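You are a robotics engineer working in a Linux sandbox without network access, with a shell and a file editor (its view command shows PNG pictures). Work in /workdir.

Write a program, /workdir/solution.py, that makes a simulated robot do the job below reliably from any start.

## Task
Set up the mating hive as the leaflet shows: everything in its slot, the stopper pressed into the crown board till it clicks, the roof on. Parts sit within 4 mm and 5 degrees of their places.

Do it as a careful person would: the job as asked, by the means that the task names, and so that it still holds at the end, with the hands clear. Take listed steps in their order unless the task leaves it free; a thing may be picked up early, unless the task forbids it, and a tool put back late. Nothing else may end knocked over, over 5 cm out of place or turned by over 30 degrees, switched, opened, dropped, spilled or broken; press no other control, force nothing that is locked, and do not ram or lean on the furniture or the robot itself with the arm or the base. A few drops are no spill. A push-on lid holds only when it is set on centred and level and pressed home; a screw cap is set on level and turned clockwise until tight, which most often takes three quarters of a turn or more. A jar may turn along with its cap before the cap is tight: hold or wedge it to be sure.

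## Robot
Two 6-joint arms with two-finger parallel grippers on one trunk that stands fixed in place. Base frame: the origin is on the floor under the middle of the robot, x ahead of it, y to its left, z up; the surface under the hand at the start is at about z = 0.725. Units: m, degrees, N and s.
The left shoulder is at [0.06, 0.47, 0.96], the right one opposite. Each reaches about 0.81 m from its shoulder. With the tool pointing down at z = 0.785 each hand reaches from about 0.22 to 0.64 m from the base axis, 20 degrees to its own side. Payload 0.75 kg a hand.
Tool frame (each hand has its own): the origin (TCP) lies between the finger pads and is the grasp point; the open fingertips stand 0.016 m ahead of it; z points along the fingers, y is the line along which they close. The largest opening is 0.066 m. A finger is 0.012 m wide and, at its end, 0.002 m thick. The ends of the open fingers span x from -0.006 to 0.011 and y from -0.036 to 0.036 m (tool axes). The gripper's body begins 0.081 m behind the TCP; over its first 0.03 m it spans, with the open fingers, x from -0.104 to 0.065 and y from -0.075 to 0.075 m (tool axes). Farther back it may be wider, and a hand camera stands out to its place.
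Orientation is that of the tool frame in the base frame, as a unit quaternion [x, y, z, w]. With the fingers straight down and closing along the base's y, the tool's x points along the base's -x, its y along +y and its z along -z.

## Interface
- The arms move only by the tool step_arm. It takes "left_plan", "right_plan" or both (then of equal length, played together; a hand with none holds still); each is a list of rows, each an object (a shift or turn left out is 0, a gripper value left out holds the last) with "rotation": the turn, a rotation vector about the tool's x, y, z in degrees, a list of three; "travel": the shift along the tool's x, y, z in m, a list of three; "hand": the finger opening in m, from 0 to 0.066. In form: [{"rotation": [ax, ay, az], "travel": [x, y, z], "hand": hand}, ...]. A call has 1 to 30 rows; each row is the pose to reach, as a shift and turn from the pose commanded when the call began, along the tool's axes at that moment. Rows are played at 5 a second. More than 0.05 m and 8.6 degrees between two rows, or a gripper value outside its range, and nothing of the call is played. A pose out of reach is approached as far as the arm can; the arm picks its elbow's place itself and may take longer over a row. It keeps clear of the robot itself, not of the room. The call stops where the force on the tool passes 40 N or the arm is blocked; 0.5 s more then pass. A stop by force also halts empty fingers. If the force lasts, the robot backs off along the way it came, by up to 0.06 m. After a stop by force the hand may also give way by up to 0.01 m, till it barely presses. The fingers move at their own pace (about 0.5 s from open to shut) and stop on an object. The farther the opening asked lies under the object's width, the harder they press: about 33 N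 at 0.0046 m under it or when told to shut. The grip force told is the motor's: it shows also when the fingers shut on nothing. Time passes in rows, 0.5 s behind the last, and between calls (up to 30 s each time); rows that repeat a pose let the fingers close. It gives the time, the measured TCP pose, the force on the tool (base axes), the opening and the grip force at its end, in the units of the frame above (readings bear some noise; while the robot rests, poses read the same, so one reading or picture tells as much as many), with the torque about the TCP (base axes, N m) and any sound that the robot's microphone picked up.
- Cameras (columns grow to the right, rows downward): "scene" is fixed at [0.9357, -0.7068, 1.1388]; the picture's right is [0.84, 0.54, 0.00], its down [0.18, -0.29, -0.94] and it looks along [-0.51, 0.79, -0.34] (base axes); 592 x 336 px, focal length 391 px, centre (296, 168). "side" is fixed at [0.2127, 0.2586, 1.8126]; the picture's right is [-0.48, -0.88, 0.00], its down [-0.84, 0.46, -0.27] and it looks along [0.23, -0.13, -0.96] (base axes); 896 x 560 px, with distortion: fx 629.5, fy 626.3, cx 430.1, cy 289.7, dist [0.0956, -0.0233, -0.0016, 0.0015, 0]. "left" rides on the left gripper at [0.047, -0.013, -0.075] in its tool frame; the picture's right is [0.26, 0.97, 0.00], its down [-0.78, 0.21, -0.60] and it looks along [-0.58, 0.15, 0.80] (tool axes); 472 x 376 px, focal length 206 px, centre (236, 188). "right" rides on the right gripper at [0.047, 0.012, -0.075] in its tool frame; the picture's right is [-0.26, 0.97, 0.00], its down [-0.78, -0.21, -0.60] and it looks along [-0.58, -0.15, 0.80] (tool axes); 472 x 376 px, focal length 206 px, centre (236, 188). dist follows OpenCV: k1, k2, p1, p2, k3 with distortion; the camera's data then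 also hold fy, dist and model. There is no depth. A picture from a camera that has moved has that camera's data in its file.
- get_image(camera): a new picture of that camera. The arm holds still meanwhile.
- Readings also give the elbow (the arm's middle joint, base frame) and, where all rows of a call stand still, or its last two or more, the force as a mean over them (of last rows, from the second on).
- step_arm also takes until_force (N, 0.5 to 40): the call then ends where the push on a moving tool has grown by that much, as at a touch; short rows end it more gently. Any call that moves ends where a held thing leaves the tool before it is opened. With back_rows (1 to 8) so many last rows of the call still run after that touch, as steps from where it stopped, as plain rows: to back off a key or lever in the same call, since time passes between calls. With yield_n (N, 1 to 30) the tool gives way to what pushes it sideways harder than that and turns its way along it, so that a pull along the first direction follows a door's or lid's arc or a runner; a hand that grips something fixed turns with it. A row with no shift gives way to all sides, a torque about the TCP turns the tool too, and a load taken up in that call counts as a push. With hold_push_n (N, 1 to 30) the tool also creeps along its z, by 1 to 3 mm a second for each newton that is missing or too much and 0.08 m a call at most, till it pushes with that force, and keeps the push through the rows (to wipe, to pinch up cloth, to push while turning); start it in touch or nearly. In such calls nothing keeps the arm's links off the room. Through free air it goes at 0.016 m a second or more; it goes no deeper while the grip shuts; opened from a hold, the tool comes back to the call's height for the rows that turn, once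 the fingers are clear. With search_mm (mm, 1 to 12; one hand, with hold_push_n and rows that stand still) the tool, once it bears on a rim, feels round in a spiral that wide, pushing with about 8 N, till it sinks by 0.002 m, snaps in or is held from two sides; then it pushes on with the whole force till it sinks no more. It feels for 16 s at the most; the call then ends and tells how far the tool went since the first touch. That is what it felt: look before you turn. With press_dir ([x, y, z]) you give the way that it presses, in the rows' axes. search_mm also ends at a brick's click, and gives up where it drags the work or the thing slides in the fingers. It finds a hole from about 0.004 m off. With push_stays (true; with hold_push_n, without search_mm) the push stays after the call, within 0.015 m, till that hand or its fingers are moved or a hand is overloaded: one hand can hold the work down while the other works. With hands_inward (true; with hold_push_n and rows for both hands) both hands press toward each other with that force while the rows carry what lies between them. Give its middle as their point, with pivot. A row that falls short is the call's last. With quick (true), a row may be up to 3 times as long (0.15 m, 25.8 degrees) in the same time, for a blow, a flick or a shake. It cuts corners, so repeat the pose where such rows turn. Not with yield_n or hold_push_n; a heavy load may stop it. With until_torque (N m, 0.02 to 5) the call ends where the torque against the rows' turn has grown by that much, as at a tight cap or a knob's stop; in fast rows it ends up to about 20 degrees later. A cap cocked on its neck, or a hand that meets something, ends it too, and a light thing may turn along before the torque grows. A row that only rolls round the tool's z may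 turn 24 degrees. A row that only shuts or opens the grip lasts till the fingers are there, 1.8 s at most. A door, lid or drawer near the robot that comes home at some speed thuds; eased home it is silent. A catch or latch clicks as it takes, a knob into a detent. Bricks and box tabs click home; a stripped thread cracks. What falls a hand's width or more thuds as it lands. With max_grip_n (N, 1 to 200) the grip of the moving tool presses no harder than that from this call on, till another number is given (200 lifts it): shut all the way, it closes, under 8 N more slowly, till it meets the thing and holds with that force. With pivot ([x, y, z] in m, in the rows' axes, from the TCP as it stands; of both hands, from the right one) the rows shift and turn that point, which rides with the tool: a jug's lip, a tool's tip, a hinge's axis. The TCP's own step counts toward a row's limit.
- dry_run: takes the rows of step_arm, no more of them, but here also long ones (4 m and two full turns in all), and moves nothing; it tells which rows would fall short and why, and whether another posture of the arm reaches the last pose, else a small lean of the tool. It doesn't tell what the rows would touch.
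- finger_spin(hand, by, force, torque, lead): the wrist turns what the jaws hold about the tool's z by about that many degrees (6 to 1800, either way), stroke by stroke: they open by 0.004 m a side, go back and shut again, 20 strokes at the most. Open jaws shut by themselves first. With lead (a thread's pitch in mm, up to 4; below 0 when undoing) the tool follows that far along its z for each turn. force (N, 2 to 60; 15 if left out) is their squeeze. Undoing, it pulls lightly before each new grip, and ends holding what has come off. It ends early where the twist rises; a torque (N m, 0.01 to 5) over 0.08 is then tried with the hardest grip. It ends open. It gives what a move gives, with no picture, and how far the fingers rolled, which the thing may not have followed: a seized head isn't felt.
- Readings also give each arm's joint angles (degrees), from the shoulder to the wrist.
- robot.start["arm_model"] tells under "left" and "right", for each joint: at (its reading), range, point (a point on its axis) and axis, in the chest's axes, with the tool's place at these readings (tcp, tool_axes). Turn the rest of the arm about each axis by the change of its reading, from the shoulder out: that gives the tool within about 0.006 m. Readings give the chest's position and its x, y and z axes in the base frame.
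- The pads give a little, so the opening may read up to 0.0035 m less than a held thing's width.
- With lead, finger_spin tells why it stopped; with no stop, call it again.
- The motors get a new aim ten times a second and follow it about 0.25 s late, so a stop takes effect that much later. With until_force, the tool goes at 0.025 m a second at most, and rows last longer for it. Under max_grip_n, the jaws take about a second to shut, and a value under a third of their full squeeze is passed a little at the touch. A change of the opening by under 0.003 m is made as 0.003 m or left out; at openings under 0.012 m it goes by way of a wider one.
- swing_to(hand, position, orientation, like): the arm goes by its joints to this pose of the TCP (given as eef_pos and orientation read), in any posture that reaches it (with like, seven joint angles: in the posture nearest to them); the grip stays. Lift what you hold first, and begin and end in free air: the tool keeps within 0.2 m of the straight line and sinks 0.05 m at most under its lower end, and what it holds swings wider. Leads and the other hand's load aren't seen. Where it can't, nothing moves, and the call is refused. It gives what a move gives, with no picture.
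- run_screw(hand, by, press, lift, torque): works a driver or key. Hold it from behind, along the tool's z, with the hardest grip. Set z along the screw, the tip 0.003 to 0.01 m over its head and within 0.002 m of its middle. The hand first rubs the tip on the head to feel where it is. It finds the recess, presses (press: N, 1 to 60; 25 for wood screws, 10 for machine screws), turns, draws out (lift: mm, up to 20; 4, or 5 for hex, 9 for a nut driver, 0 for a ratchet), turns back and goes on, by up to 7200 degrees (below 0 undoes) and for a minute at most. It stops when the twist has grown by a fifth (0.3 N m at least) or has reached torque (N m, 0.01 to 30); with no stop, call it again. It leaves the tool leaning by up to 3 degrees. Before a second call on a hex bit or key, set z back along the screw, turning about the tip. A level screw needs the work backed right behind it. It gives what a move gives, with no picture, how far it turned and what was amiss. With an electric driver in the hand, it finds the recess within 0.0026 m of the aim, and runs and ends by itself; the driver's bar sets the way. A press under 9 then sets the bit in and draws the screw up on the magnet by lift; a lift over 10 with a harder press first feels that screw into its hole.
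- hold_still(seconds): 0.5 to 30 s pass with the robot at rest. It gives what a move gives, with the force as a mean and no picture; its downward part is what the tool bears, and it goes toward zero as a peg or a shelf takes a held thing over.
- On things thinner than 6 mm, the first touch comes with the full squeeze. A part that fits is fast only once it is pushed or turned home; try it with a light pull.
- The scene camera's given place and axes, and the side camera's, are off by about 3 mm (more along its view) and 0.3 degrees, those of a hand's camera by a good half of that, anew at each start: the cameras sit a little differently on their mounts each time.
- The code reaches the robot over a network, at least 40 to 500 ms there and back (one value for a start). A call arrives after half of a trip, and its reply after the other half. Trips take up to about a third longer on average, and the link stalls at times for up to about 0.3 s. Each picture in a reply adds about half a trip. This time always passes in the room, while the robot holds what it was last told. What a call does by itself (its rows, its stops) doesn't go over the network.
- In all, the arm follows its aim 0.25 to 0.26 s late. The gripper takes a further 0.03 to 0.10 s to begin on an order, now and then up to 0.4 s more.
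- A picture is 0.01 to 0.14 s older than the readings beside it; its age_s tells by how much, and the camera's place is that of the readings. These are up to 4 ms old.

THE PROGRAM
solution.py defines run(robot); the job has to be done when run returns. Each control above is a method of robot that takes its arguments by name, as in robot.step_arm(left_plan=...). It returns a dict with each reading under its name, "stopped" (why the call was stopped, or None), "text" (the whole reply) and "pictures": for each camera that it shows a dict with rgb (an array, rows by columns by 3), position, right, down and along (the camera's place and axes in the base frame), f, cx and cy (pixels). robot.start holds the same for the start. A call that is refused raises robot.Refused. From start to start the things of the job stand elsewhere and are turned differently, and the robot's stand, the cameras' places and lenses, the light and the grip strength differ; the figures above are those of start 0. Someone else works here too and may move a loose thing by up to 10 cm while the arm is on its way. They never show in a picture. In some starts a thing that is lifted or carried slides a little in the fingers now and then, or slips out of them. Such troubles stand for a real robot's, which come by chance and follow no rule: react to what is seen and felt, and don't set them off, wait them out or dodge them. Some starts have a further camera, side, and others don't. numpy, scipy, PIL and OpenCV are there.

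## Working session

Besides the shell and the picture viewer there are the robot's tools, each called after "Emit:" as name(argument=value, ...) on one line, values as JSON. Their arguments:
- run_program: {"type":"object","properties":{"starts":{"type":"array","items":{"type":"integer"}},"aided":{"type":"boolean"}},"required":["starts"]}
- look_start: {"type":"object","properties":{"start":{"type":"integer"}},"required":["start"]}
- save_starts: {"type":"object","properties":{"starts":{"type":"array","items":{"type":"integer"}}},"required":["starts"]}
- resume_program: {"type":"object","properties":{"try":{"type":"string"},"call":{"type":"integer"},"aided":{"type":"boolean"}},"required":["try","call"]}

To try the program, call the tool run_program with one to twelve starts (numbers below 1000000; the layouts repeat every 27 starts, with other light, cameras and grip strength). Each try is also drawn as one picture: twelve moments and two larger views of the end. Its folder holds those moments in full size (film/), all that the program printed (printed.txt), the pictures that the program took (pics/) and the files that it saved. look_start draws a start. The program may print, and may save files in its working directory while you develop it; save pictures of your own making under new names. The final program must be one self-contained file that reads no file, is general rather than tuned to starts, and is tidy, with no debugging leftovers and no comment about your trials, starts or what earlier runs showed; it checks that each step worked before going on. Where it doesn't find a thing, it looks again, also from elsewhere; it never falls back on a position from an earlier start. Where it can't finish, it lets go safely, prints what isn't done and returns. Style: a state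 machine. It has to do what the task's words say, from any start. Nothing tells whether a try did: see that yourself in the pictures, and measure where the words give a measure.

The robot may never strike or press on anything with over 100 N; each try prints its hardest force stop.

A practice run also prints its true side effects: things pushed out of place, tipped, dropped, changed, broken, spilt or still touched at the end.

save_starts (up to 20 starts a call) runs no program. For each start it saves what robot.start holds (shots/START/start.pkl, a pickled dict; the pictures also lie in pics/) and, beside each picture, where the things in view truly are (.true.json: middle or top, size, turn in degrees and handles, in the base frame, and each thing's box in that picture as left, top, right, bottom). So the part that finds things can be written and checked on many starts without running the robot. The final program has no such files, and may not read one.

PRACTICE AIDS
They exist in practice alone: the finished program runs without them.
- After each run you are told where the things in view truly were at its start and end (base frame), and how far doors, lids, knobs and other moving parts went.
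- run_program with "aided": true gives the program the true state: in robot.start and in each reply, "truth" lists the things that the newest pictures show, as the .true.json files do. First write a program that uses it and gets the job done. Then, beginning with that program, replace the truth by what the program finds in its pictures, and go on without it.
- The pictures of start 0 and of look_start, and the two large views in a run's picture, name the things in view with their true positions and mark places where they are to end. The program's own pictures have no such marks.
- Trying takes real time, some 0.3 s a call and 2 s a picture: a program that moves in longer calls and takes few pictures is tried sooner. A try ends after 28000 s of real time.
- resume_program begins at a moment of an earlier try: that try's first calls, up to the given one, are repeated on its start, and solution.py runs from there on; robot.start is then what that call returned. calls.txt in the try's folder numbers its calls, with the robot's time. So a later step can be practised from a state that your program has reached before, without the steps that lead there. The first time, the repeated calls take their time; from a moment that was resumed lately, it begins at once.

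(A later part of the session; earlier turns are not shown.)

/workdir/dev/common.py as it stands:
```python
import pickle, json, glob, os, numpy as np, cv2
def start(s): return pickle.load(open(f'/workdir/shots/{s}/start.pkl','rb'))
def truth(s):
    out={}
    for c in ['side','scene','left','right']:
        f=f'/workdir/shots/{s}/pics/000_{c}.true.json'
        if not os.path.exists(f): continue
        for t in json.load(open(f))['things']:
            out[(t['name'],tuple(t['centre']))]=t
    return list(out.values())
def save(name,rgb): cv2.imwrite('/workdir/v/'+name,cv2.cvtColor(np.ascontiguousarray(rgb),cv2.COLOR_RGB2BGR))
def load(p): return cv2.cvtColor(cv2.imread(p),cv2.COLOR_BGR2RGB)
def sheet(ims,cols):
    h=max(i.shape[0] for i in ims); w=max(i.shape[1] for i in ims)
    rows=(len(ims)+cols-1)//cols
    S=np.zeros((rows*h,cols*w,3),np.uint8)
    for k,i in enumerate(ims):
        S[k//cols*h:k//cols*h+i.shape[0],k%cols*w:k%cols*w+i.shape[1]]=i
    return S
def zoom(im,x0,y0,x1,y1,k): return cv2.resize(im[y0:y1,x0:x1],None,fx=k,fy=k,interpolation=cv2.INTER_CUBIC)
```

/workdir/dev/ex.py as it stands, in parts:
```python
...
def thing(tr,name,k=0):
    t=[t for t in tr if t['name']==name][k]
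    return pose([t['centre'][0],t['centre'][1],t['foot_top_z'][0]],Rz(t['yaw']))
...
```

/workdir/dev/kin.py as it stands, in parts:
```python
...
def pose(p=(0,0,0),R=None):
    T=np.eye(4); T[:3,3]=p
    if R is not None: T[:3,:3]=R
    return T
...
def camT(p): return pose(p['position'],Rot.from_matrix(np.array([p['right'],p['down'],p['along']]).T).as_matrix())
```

Emit:
run_program(starts=[3], aided=true)

```text
start 3: the program ran to its end; ended at 31 s after 31 calls; force stops 0; side effects: none; picture: runs/007_start3/film.png
truly, at the start (base frame, m): mating hive middle [0.402, 0.096, 0.784], turned -3.0 degrees; fondant feeder middle [0.363, -0.045, 0.773], turned -100.0 degrees; comb frame middle [0.497, -0.077, 0.781], turned -76.0 degrees; comb frame middle [0.507, -0.119, 0.781], turned -76.0 degrees; comb frame middle [0.518, -0.162, 0.781], turned -76.0 degrees; comb frame middle [0.529, -0.205, 0.781], turned -76.0 degrees; queen excluder middle [0.538, -0.243, 0.786], turned -76.0 degrees; entrance slide middle [0.326, -0.215, 0.755], turned 87.0 degrees; crown board middle [0.541, 0.426, 0.736], turned -120.0 degrees; hive roof middle [0.333, 0.417, 0.758], turned -89.0 degrees; stopper middle [0.559, -0.34, 0.736], turned -19.0 degrees; slide holder middle [0.337, -0.243, 0.741], turned 11.0 degrees; frame holder middle [0.517, -0.158, 0.738], turned -76.0 degrees
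truly, at the end (base frame, m): mating hive middle [0.46, 0.14, 0.784], turned 43.0 degrees; fondant feeder middle [0.363, -0.045, 0.773], turned -100.0 degrees; comb frame middle [0.497, -0.077, 0.781], turned -76.0 degrees; comb frame middle [0.507, -0.119, 0.781], turned -76.0 degrees; comb frame middle [0.518, -0.162, 0.781], turned -76.0 degrees; comb frame middle [0.529, -0.205, 0.781], turned -76.0 degrees; queen excluder middle [0.538, -0.243, 0.786], turned -76.0 degrees; entrance slide middle [0.326, -0.215, 0.755], turned 87.0 degrees; crown board middle [0.541, 0.426, 0.736], turned -120.0 degrees; hive roof middle [0.333, 0.417, 0.758], turned -89.0 degrees; stopper middle [0.559, -0.34, 0.736], turned -19.0 degrees; leaflet middle [0.771, 0.026, 0.858], turned -90.0 degrees; frame holder middle [0.517, -0.158, 0.738], turned -76.0 degrees
above [0.402, 0.096, 0.784] -3.0 0 [0.725, 0.843] w 0.066 0.0 [1.3, -0.2, 1.3] [0.05, 0.07, 0.01] [-0.0001  0.0011 -0.0017]
down [0.402, 0.096, 0.784] -3.0 0 [0.725, 0.843] w 0.066 0.0 [1.2, -0.1, 2.5] [0.02, 0.09, -0.01] [-0.002   0.0022 -0.0038]
grip [0.402, 0.097, 0.784] -2.0 0 [0.725, 0.843] w 0.0138 32.6 [0.1, -0.2, 4.0] [0.16, 0.02, 0.04] [-0.0024  0.0022 -0.0043]
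lift2 [0.396, 0.103, 0.784] -2.0 0 [0.725, 0.844] w 0.0138 32.6 [1.6, -1.1, -9.1] [0.15, -0.19, 0.0] [-0.0085  0.0075 -0.0231]
lift6 [0.395, 0.103, 0.816] -2.0 2 [0.753, 0.878] w 0.0138 32.6 [-0.2, -0.6, -11.9] [0.32, -0.08, 0.01] [-0.009   0.0079 -0.0302]
lift15 [0.398, 0.1, 0.906] -3.0 2 [0.843, 0.969] w 0.0138 32.9 [1.7, -1.4, -10.5] [0.38, -0.06, 0.02] [-0.0053  0.0048 -0.0297]
turned [0.458, 0.138, 0.908] 42.0 3 [0.844, 0.973] w 0.0138 33.0 [5.9, -4.7, -8.1] [0.36, 0.3, -0.05] [-0.0031  0.0018 -0.0253]
set [0.46, 0.14, 0.784] 43.0 0 [0.725, 0.843] w 0.0138 32.8 [-1.3, 1.5, 3.2] [-0.01, 0.28, 0.0] [-0.0034  0.0026 -0.0041]
open [0.46, 0.14, 0.784] 43.0 0 [0.725, 0.843] w 0.066 0.1 [-0.1, 0.4, -0.6] [-0.08, -0.07, 0.01] [-0.0032  0.0025 -0.0041]
up [0.46, 0.14, 0.784] 43.0 0 [0.725, 0.843] w 0.066 0.0 [0.8, -1.3, -3.3] [-0.08, -0.05, 0.02] [-0.002   0.0016 -0.019 ]
```

```bash
cd /workdir/dev; python3 -c "
from common import *
L=pickle.load(open('../runs/006_start25/log.pkl','rb'));M=pickle.load(open('../runs/005_start20/log.pkl','rb'))
ims=[zoom(L[0]['pic']['rgb'],190,0,390,100,4.5),zoom(L[1]['pic']['rgb'],80,0,280,130,4.5),zoom(L[2]['pic']['rgb'],40,30,240,160,4.5),zoom(L[3]['pic']['rgb'],190,50,390,180,4.5),zoom(M[4]['pic']['rgb'],140,20,340,150,4.5),zoom(M[0]['pic']['rgb'],150,20,350,170,4.5)]
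save('a.png',sheet(ims,2))
"
```

```text
(no output)
```

View /workdir/v/a.png

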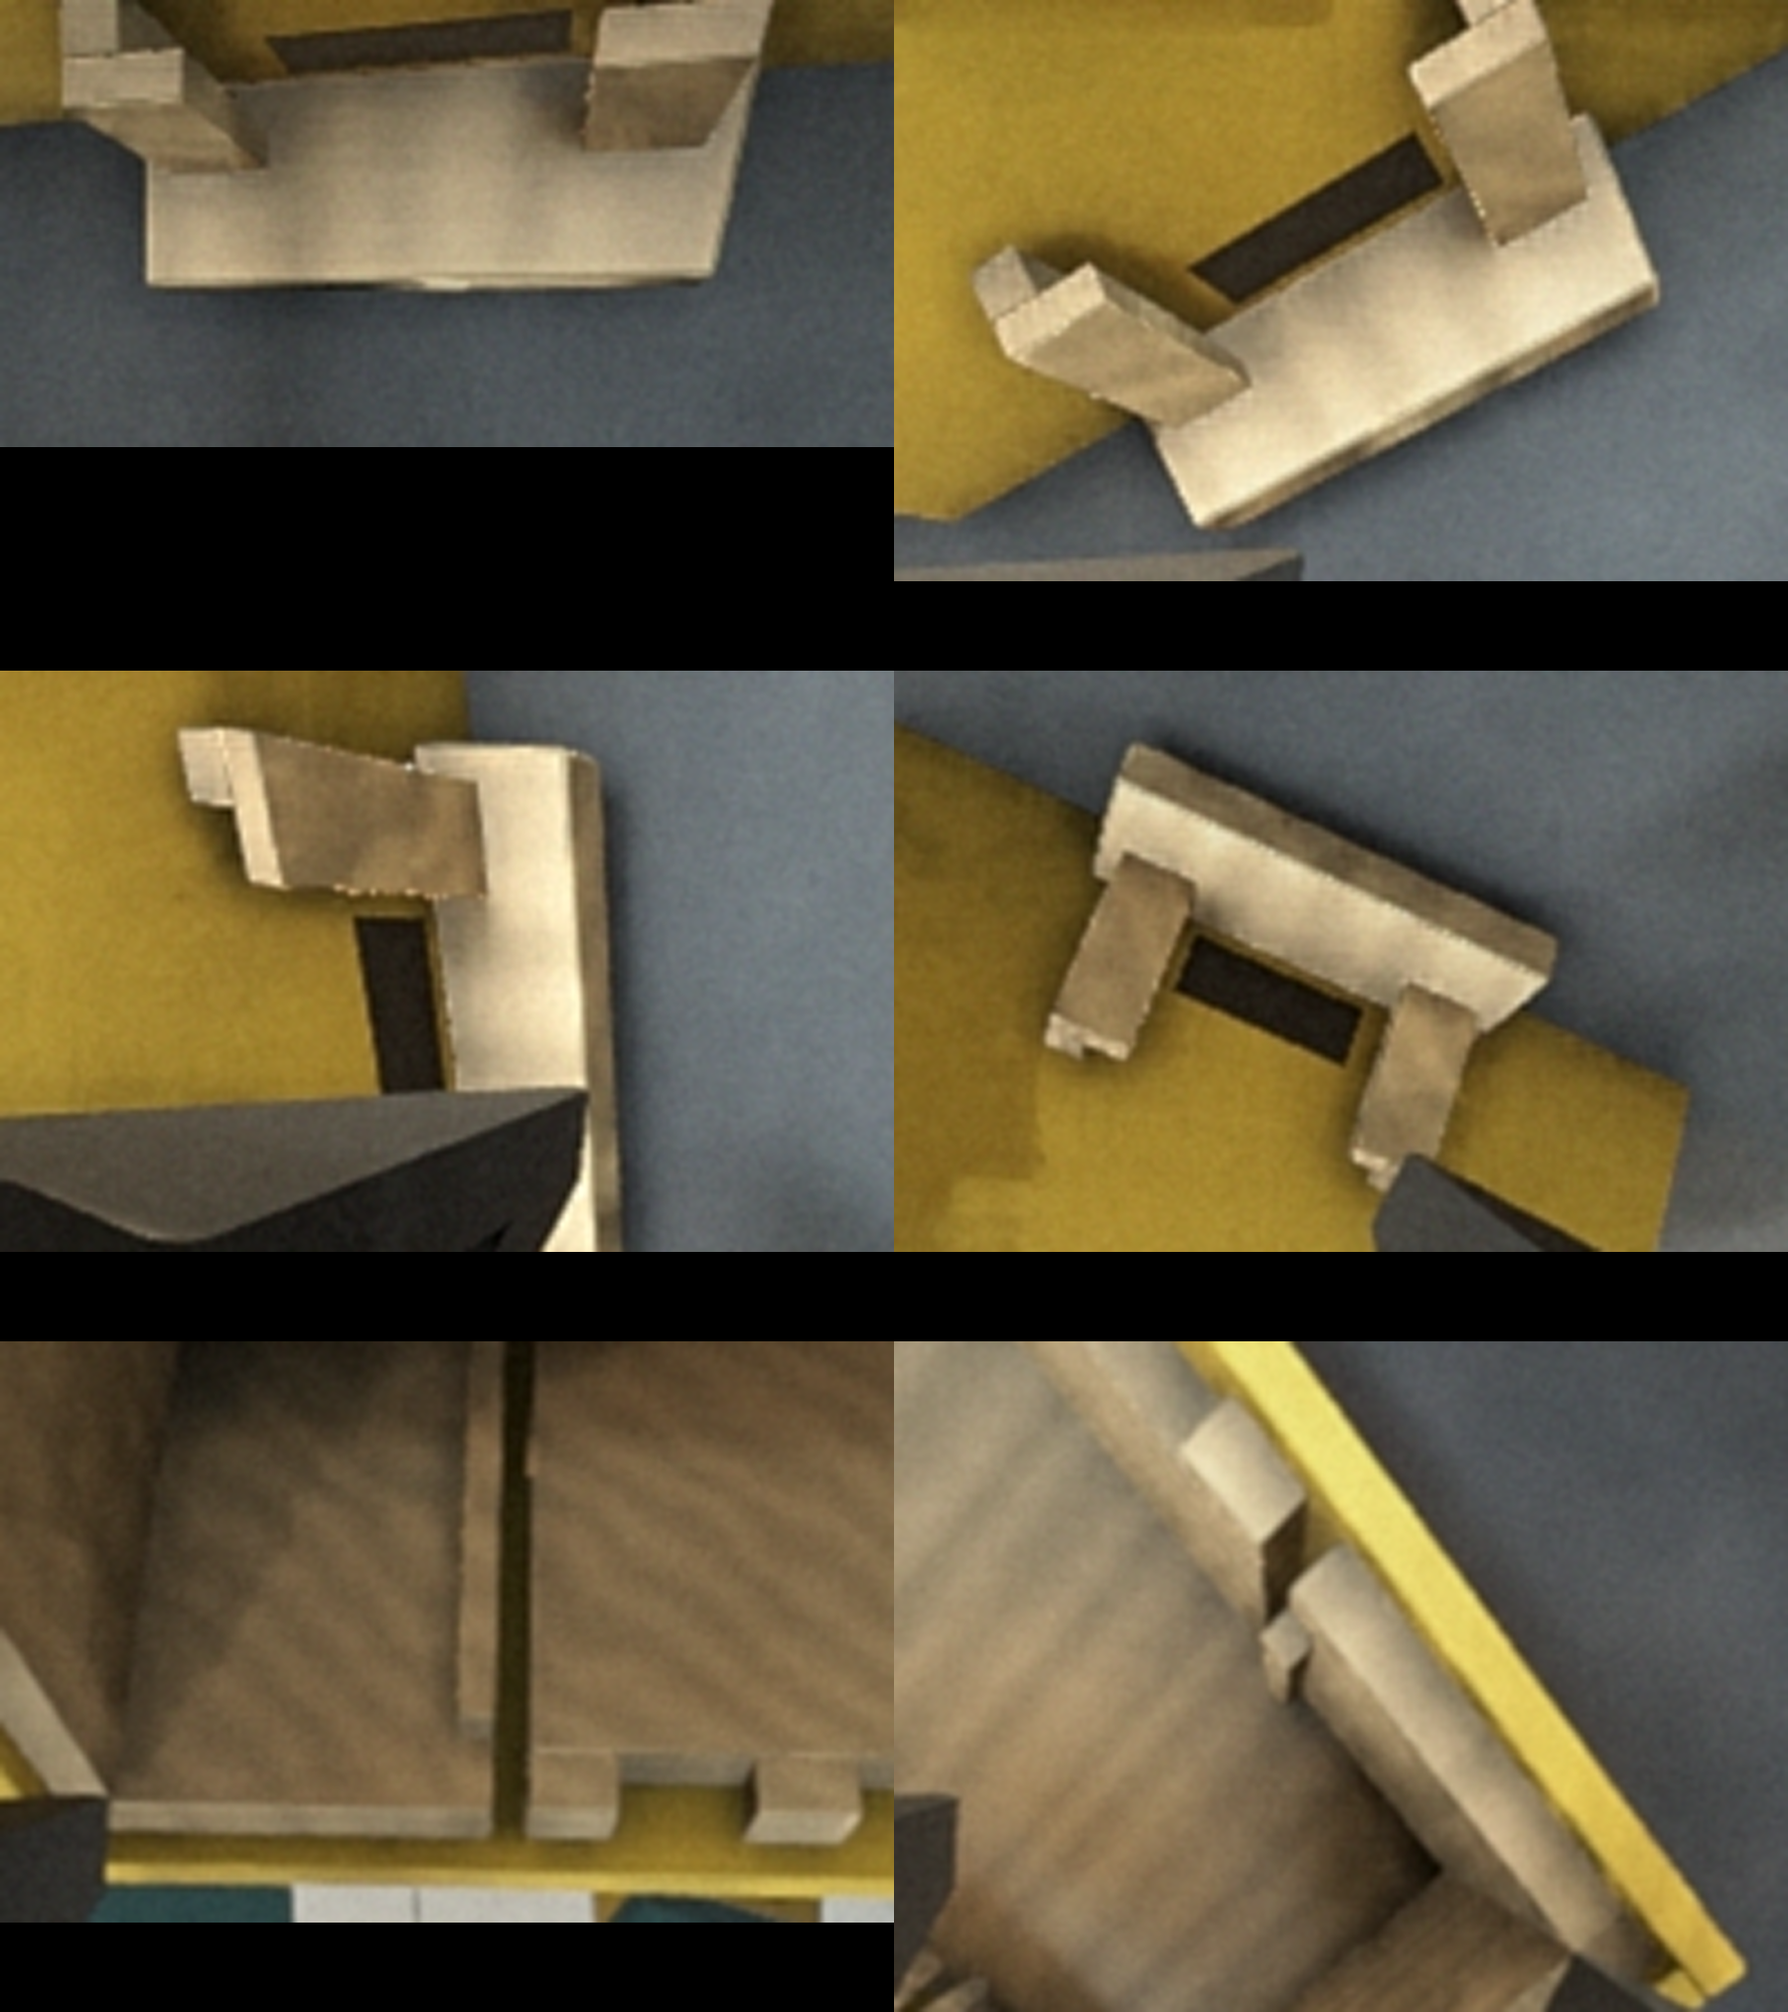

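```bash
cd /workdir/dev; cat > meas.py <<'E'
"""measuring tool: gradient-only edge fit of parametric box models"""
from common import *; from kin import *; from ex import thing
from scipy.optimize import least_squares
from scipy.ndimage import map_coordinates
np.set_printoptions(precision=2,suppress=True,linewidth=200)
def edges(B,step=2.):
    B=np.array([b[:6] for b in B],float); lo=np.minimum(B[:,0::2],B[:,1::2]); hi=np.maximum(B[:,0::2],B[:,1::2])
    idx=[]
    for k in range(len(B)):
        for a in range(3):
            n=max(1,int((hi[k,a]-lo[k,a])/step))
            for s in range(4):
                for t in (np.arange(n)+.5)/n:
                    f=np.zeros(3); f[a]=t; f[(a+1)%3]=s&1; f[(a+2)%3]=s>>1
                    idx.append((k,a,*f))
    return np.array(idx)
def lohi(B):
    B=np.array([b[:6] for b in B],float); return np.minimum(B[:,0::2],B[:,1::2]),np.maximum(B[:,0::2],B[:,1::2])
def pts(B,idx):
    lo,hi=lohi(B); k=idx[:,0].astype(int); return lo[k]+(hi[k]-lo[k])*idx[:,2:]
def real(B,idx):
    lo,hi=lohi(B); P=pts(B,idx); a=idx[:,1].astype(int); E=np.eye(3); mats=[b[6] for b in B]; m=np.array([sorted(set(mats)).index(x)+1 for x in mats])
    q=[]
    for s1,s2 in ((1,1),(1,-1),(-1,-1),(-1,1)):
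        Q=P+.02*(s1*E[(a+1)%3]+s2*E[(a+2)%3])
        q.append((np.all((Q[:,None]>lo)&(Q[:,None]<hi),2)*m).max(1))
    q=np.array(q).T; n=(q>0).sum(1)
    two=(n==2)&(np.sort(q,1)[:,2]!=np.sort(q,1)[:,3])
    ok=(n==1)|(n==3)|two
    _,u=np.unique(P.round(3),axis=0,return_index=True); un=np.zeros(len(P),bool); un[u]=1
    return idx[ok&un]
def vis(B,P,o):
    lo,hi=lohi(B); d=P-o; d[np.abs(d)<1e-9]=1e-9
    t1=(lo[None]-o)/d[:,None]; t2=(hi[None]-o)/d[:,None]
    tn=np.minimum(t1,t2).max(2); tf=np.maximum(t1,t2).min(2)
    L=np.linalg.norm(d,axis=1)[:,None]
    return ~np.any((tf-tn>.05/L)&(tn<1-.3/L)&(tf>0),1)
def proj(pic,X,P):
    Q=P@X[:3,:3].T+X[:3,3]; z=np.maximum(Q[:,2],1); u=Q[:,:2]/z[:,None]
    if 'dist' in pic:
        k1,k2,p1,p2,_=pic['dist']; r2=(u**2).sum(1); x,y=u.T; g=1+k1*r2+k2*r2*r2
        u=np.c_[x*g+2*p1*x*y+p2*(r2+2*x*x),y*g+p1*(r2+2*y*y)+2*p2*x*y]
    return u*[pic['f'],pic.get('fy',pic['f'])]+[pic['cx']-OFF,pic['cy']-OFF],Q[:,2]
OFF=0.5
def fmask(cam):
    m=np.zeros((376,472),np.uint8)
    A=[(0,232),(172,150),(186,175),(140,376),(0,376)]; Bq=[(298,117),(472,124),(472,376),(415,376),(298,145)]
    if cam in('left','right'):
        for p in (A,Bq):
            p=np.array(p)
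            if cam=='left': p[:,0]=472-p[:,0]
            cv2.fillPoly(m,[p],1)
    return m
class V:
    def __init__(s,l,W):
        s.pic=l['pic']; s.cam=l['cam']; s.l=l; X=inv(camT(s.pic))@W; X[:3,3]*=1000; s.X=X; s.X0=X.copy(); s.W=W
        s.im=cv2.GaussianBlur(s.pic['rgb'].astype(np.float32),(0,0),.7); s.m=fmask(s.cam)
        if s.cam not in('left','right'): s.m=np.zeros(s.im.shape[:2],np.uint8)
    def sel(s,B,idx):
        P=pts(B,idx); uv,z=proj(s.pic,s.X,P); h,w=s.m.shape
        ok=(z>20)&(uv[:,0]>3)&(uv[:,0]<w-4)&(uv[:,1]>3)&(uv[:,1]<h-4)
        ok[ok]=s.m[uv[ok,1].astype(int),uv[ok,0].astype(int)]==0
        ok[ok]=vis(B,P[ok],inv(s.X)[:3,3]); i=idx[ok]; uv=uv[ok]
        t=proj(s.pic,s.X,P[ok]+.1*np.eye(3)[i[:,1].astype(int)])[0]-uv; t/=np.linalg.norm(t,axis=1)[:,None]+1e-12
        return i,uv,np.c_[-t[:,1],t[:,0]]
    def grad(s,p,n):
        a=(p+.7*n).astype(np.float32); b=(p-.7*n).astype(np.float32)
        f=lambda q:cv2.remap(s.im,q[...,0],q[...,1],cv2.INTER_CUBIC,borderMode=cv2.BORDER_REPLICATE)
        A,Bb=f(a),f(b); return np.linalg.norm(A-Bb,axis=-1)
    def coarse(s,B,idx,R=30):
        i,uv,n=s.sel(B,idx); k=slice(None,None,max(1,len(i)//400)); uv=uv[k]; n=n[k]
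        g=np.mgrid[-R:R+1:1.5,-R:R+1:1.5].reshape(2,-1).T
        sc=np.minimum(s.grad(uv[None]+g[:,None],n[None]),25).mean(1); d=g[sc.argmax()]
        c=(uv.mean(0)-[s.pic['cx'],s.pic['cy']])/s.pic['f']; a=np.r_[c,1]; b=np.r_[c+d/s.pic['f'],1]
        s.X=pose(R=Rot.align_vectors([b/np.linalg.norm(b)],[a/np.linalg.norm(a)])[0].as_matrix())@s.X
    def match(s,B,idx,R):
        i,uv,n=s.sel(B,idx); t=np.arange(-R,R+.01,.25)
        if not len(i): s.M=(i,uv,n,np.zeros(0)); return
        g=s.grad(uv[:,None]+t[None,:,None]*n[:,None],n[:,None])
        pk=np.zeros_like(g,bool); pk[:,1:-1]=(g[:,1:-1]>=g[:,:-2])&(g[:,1:-1]>g[:,2:])
        w=pk*np.minimum(g,40)*np.exp(-.5*(t/(R/1.7))**2); j=w.argmax(1); ww=g[np.arange(len(j)),j]*pk[np.arange(len(j)),j]
        ok=ww>9; s.M=(i[ok],(uv+t[j][:,None]*n)[ok],n[ok],np.minimum(ww[ok]/30,1))
    def res(s,B,d):
        i,uv,n,w=s.M
        if not len(i): return np.zeros(0)
        return ((proj(s.pic,s.upd(d),pts(B,i))[0]-uv)*n).sum(1)*w
    def upd(s,d): return pose(d[:3],rot(np.radians(d[3:])))@s.X
    def fit(s,B,idx,Rs=(10,7,5,3,2,2)):
        for R in Rs:
            s.match(B,idx,R)
            r=least_squares(lambda d:np.r_[s.res(B,d),d[:3]*.2,d[3:]*.3],np.zeros(6),loss='cauchy',f_scale=R/4,max_nfev=8); s.X=s.upd(r.x)
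        e=s.res(B,np.zeros(6)); return len(e),np.median(np.abs(e)) if len(e) else 9
    def draw(s,B,idx,k=2,crop=None):
        i,uv,n=s.sel(B,idx); im=cv2.resize(s.pic['rgb'],None,fx=k,fy=k,interpolation=cv2.INTER_CUBIC)
        for p in ((uv+.5)*k-.5): cv2.circle(im,(int(p[0]*8),int(p[1]*8)),4,(255,0,255),-1,cv2.LINE_AA,3)
        if crop is not None: im=im[int(crop[1]*k):int(crop[3]*k),int(crop[0]*k):int(crop[2]*k)]
        return im
def bundle(model,p,free,views,step=1.5,Rs=(3,2,2,1.5)):
    for R in Rs:
        B=model(p); idx=real(B,edges(B,step))
        for v in views: v.match(B,idx,R)
        x0=np.array([p[k] for k in free],float); n=len(free)
        for it in range(4):
            H=np.zeros((n+6*len(views),)*2); g=np.zeros(len(H)); B=model(p)
            Bs=[model({**p,k:p[k]+.01}) for k in free]
            for j,v in enumerate(views):
                r=v.res(B,np.zeros(6)); J=np.array([(v.res(b,np.zeros(6))-r)/.01 for b in Bs]+[(v.res(B,e*.01)-r)/.01 for e in np.eye(6)]).T
                w=1/(1+(r/(R/4))**2); ii=np.r_[np.arange(n),n+6*j+np.arange(6)]
                H[np.ix_(ii,ii)]+=J.T@(J*w[:,None]); g[ii]+=J.T@(r*w)
            d=-np.linalg.solve(H+np.eye(len(H))*.3,g)
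            for k,x in zip(free,d): p[k]+=x
            for j,v in enumerate(views): v.X=v.upd(d[n+6*j:n+6*j+6])
    print({k:round(float(p[k]),2) for k in free})
    return p
def LOG(n): return pickle.load(open(glob.glob('/workdir/runs/%03d_*/log.pkl'%n)[0],'rb'))
def hive(p):
    L,W,H,t,l,zl,zn,fl=[p[k] for k in 'L W H t l zl zn fl'.split()]
    a,b=L-t,W-t; B=[]
    for s in (1,-1):
        B+=[(-L,L,s*b,s*W,0,H,'y'),(s*a,s*L,-b,b,0,H,'y'),(s*p['a2'],s*a,-b,b,0,zl,'w')]
        B+=[(-p['a2'],p['g0'],s*l,s*b,0,zn,'w'),(p['g1'],p['a2'],s*l,s*b,0,zl,'w'),(p['r0'],p['r1'],s*p['ry'],s*l,0,p['rz'],'w')]
        e=[-p['a2']]+[p['n0']+k*p['dn']+u*p['nw']/2 for k in range(4) for u in (-1,1)]+[p['g0']]
        B+=[(e[2*k],e[2*k+1],s*l,s*b,zn,zl,'w') for k in range(5)]
        c=p['pc']
        B+=[(c+s*p['pi'],c+s*p['po'],-W,-p['pg'],p['pz'],p['ph'],'w'),(c+s*p['pl'],c+s*p['po'],-p['pg'],-p['pf'],p['pz'],p['ph'],'w')]
    B+=[(-p['a2'],p['a2'],-l,l,0,fl,'w'),(c-p['pw'],c+p['pw'],-W,-p['pd'],p['p0'],p['pz'],'w'),(c-p['ew'],c+p['ew'],-W,-W-.1,p['e0'],p['e1'],'k')]
    return B
HP=dict(L=119,W=66,H=118,t=5,l=53,zl=110,zn=100,fl=10,a2=106,g0=42,g1=49,r0=49,r1=54,ry=49,rz=96,n0=-88,dn=36,nw=22,pc=-30,pi=27,po=33,pg=73,pl=20,pf=77,pz=8,ph=40,pw=36,pd=88,p0=0,ew=16,e0=10,e1=20)
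def hiveW(l): return thing(l['truth'],'mating hive')@pose([0,.011,0])
E
python3 -c "
from meas import *
A=[l for l in LOG(4) if l['cam']=='left'] if 0 else [l for l in pickle.load(open('../runs/004_start8/log.pkl','rb')) if l['cam']=='left']
B=hive(HP); idx=real(B,edges(B,1.5)); Y=[b for b in B if b[6]=='y']
ims=[]
iy=idx[np.array([B[int(k)][6]=='y' for k in idx[:,0]])]
for l in [A[1],A[2],A[4],A[6]]+LOG(5)[2:6:2]:
  v=V(l,hiveW(l)); v.coarse(B,iy); print(v.fit(B,iy)); D=v.X0@inv(v.X); print(D[:3,3],np.degrees(rv(D[:3,:3]))); ims.append(v.draw(B,idx,2,(0,0,472,290)))
save('a.png',sheet(ims,2))
"
```

```text
(628, np.float64(0.5713826840213669))
[-4.39  5.8   2.63] [ 1.35 -0.28  1.56]
(516, np.float64(0.3949724930428162))
[4.52 9.8  2.92] [ 3.21 -0.47  1.53]
(755, np.float64(0.4844014678408402))
[-8.08 -1.67  3.48] [-0.72  0.07  1.26]
(600, np.float64(0.3119356576193697))
[0.26 2.18 0.12] [-0.71 -0.85  1.09]
(249, np.float64(0.4459610292811057))
[-36.5  -45.83  22.86] [-23.61   4.61   1.33]
(333, np.float64(0.494851735743212))
[106.57  47.7  -63.69] [  2.21 -15.67  -4.04]
```

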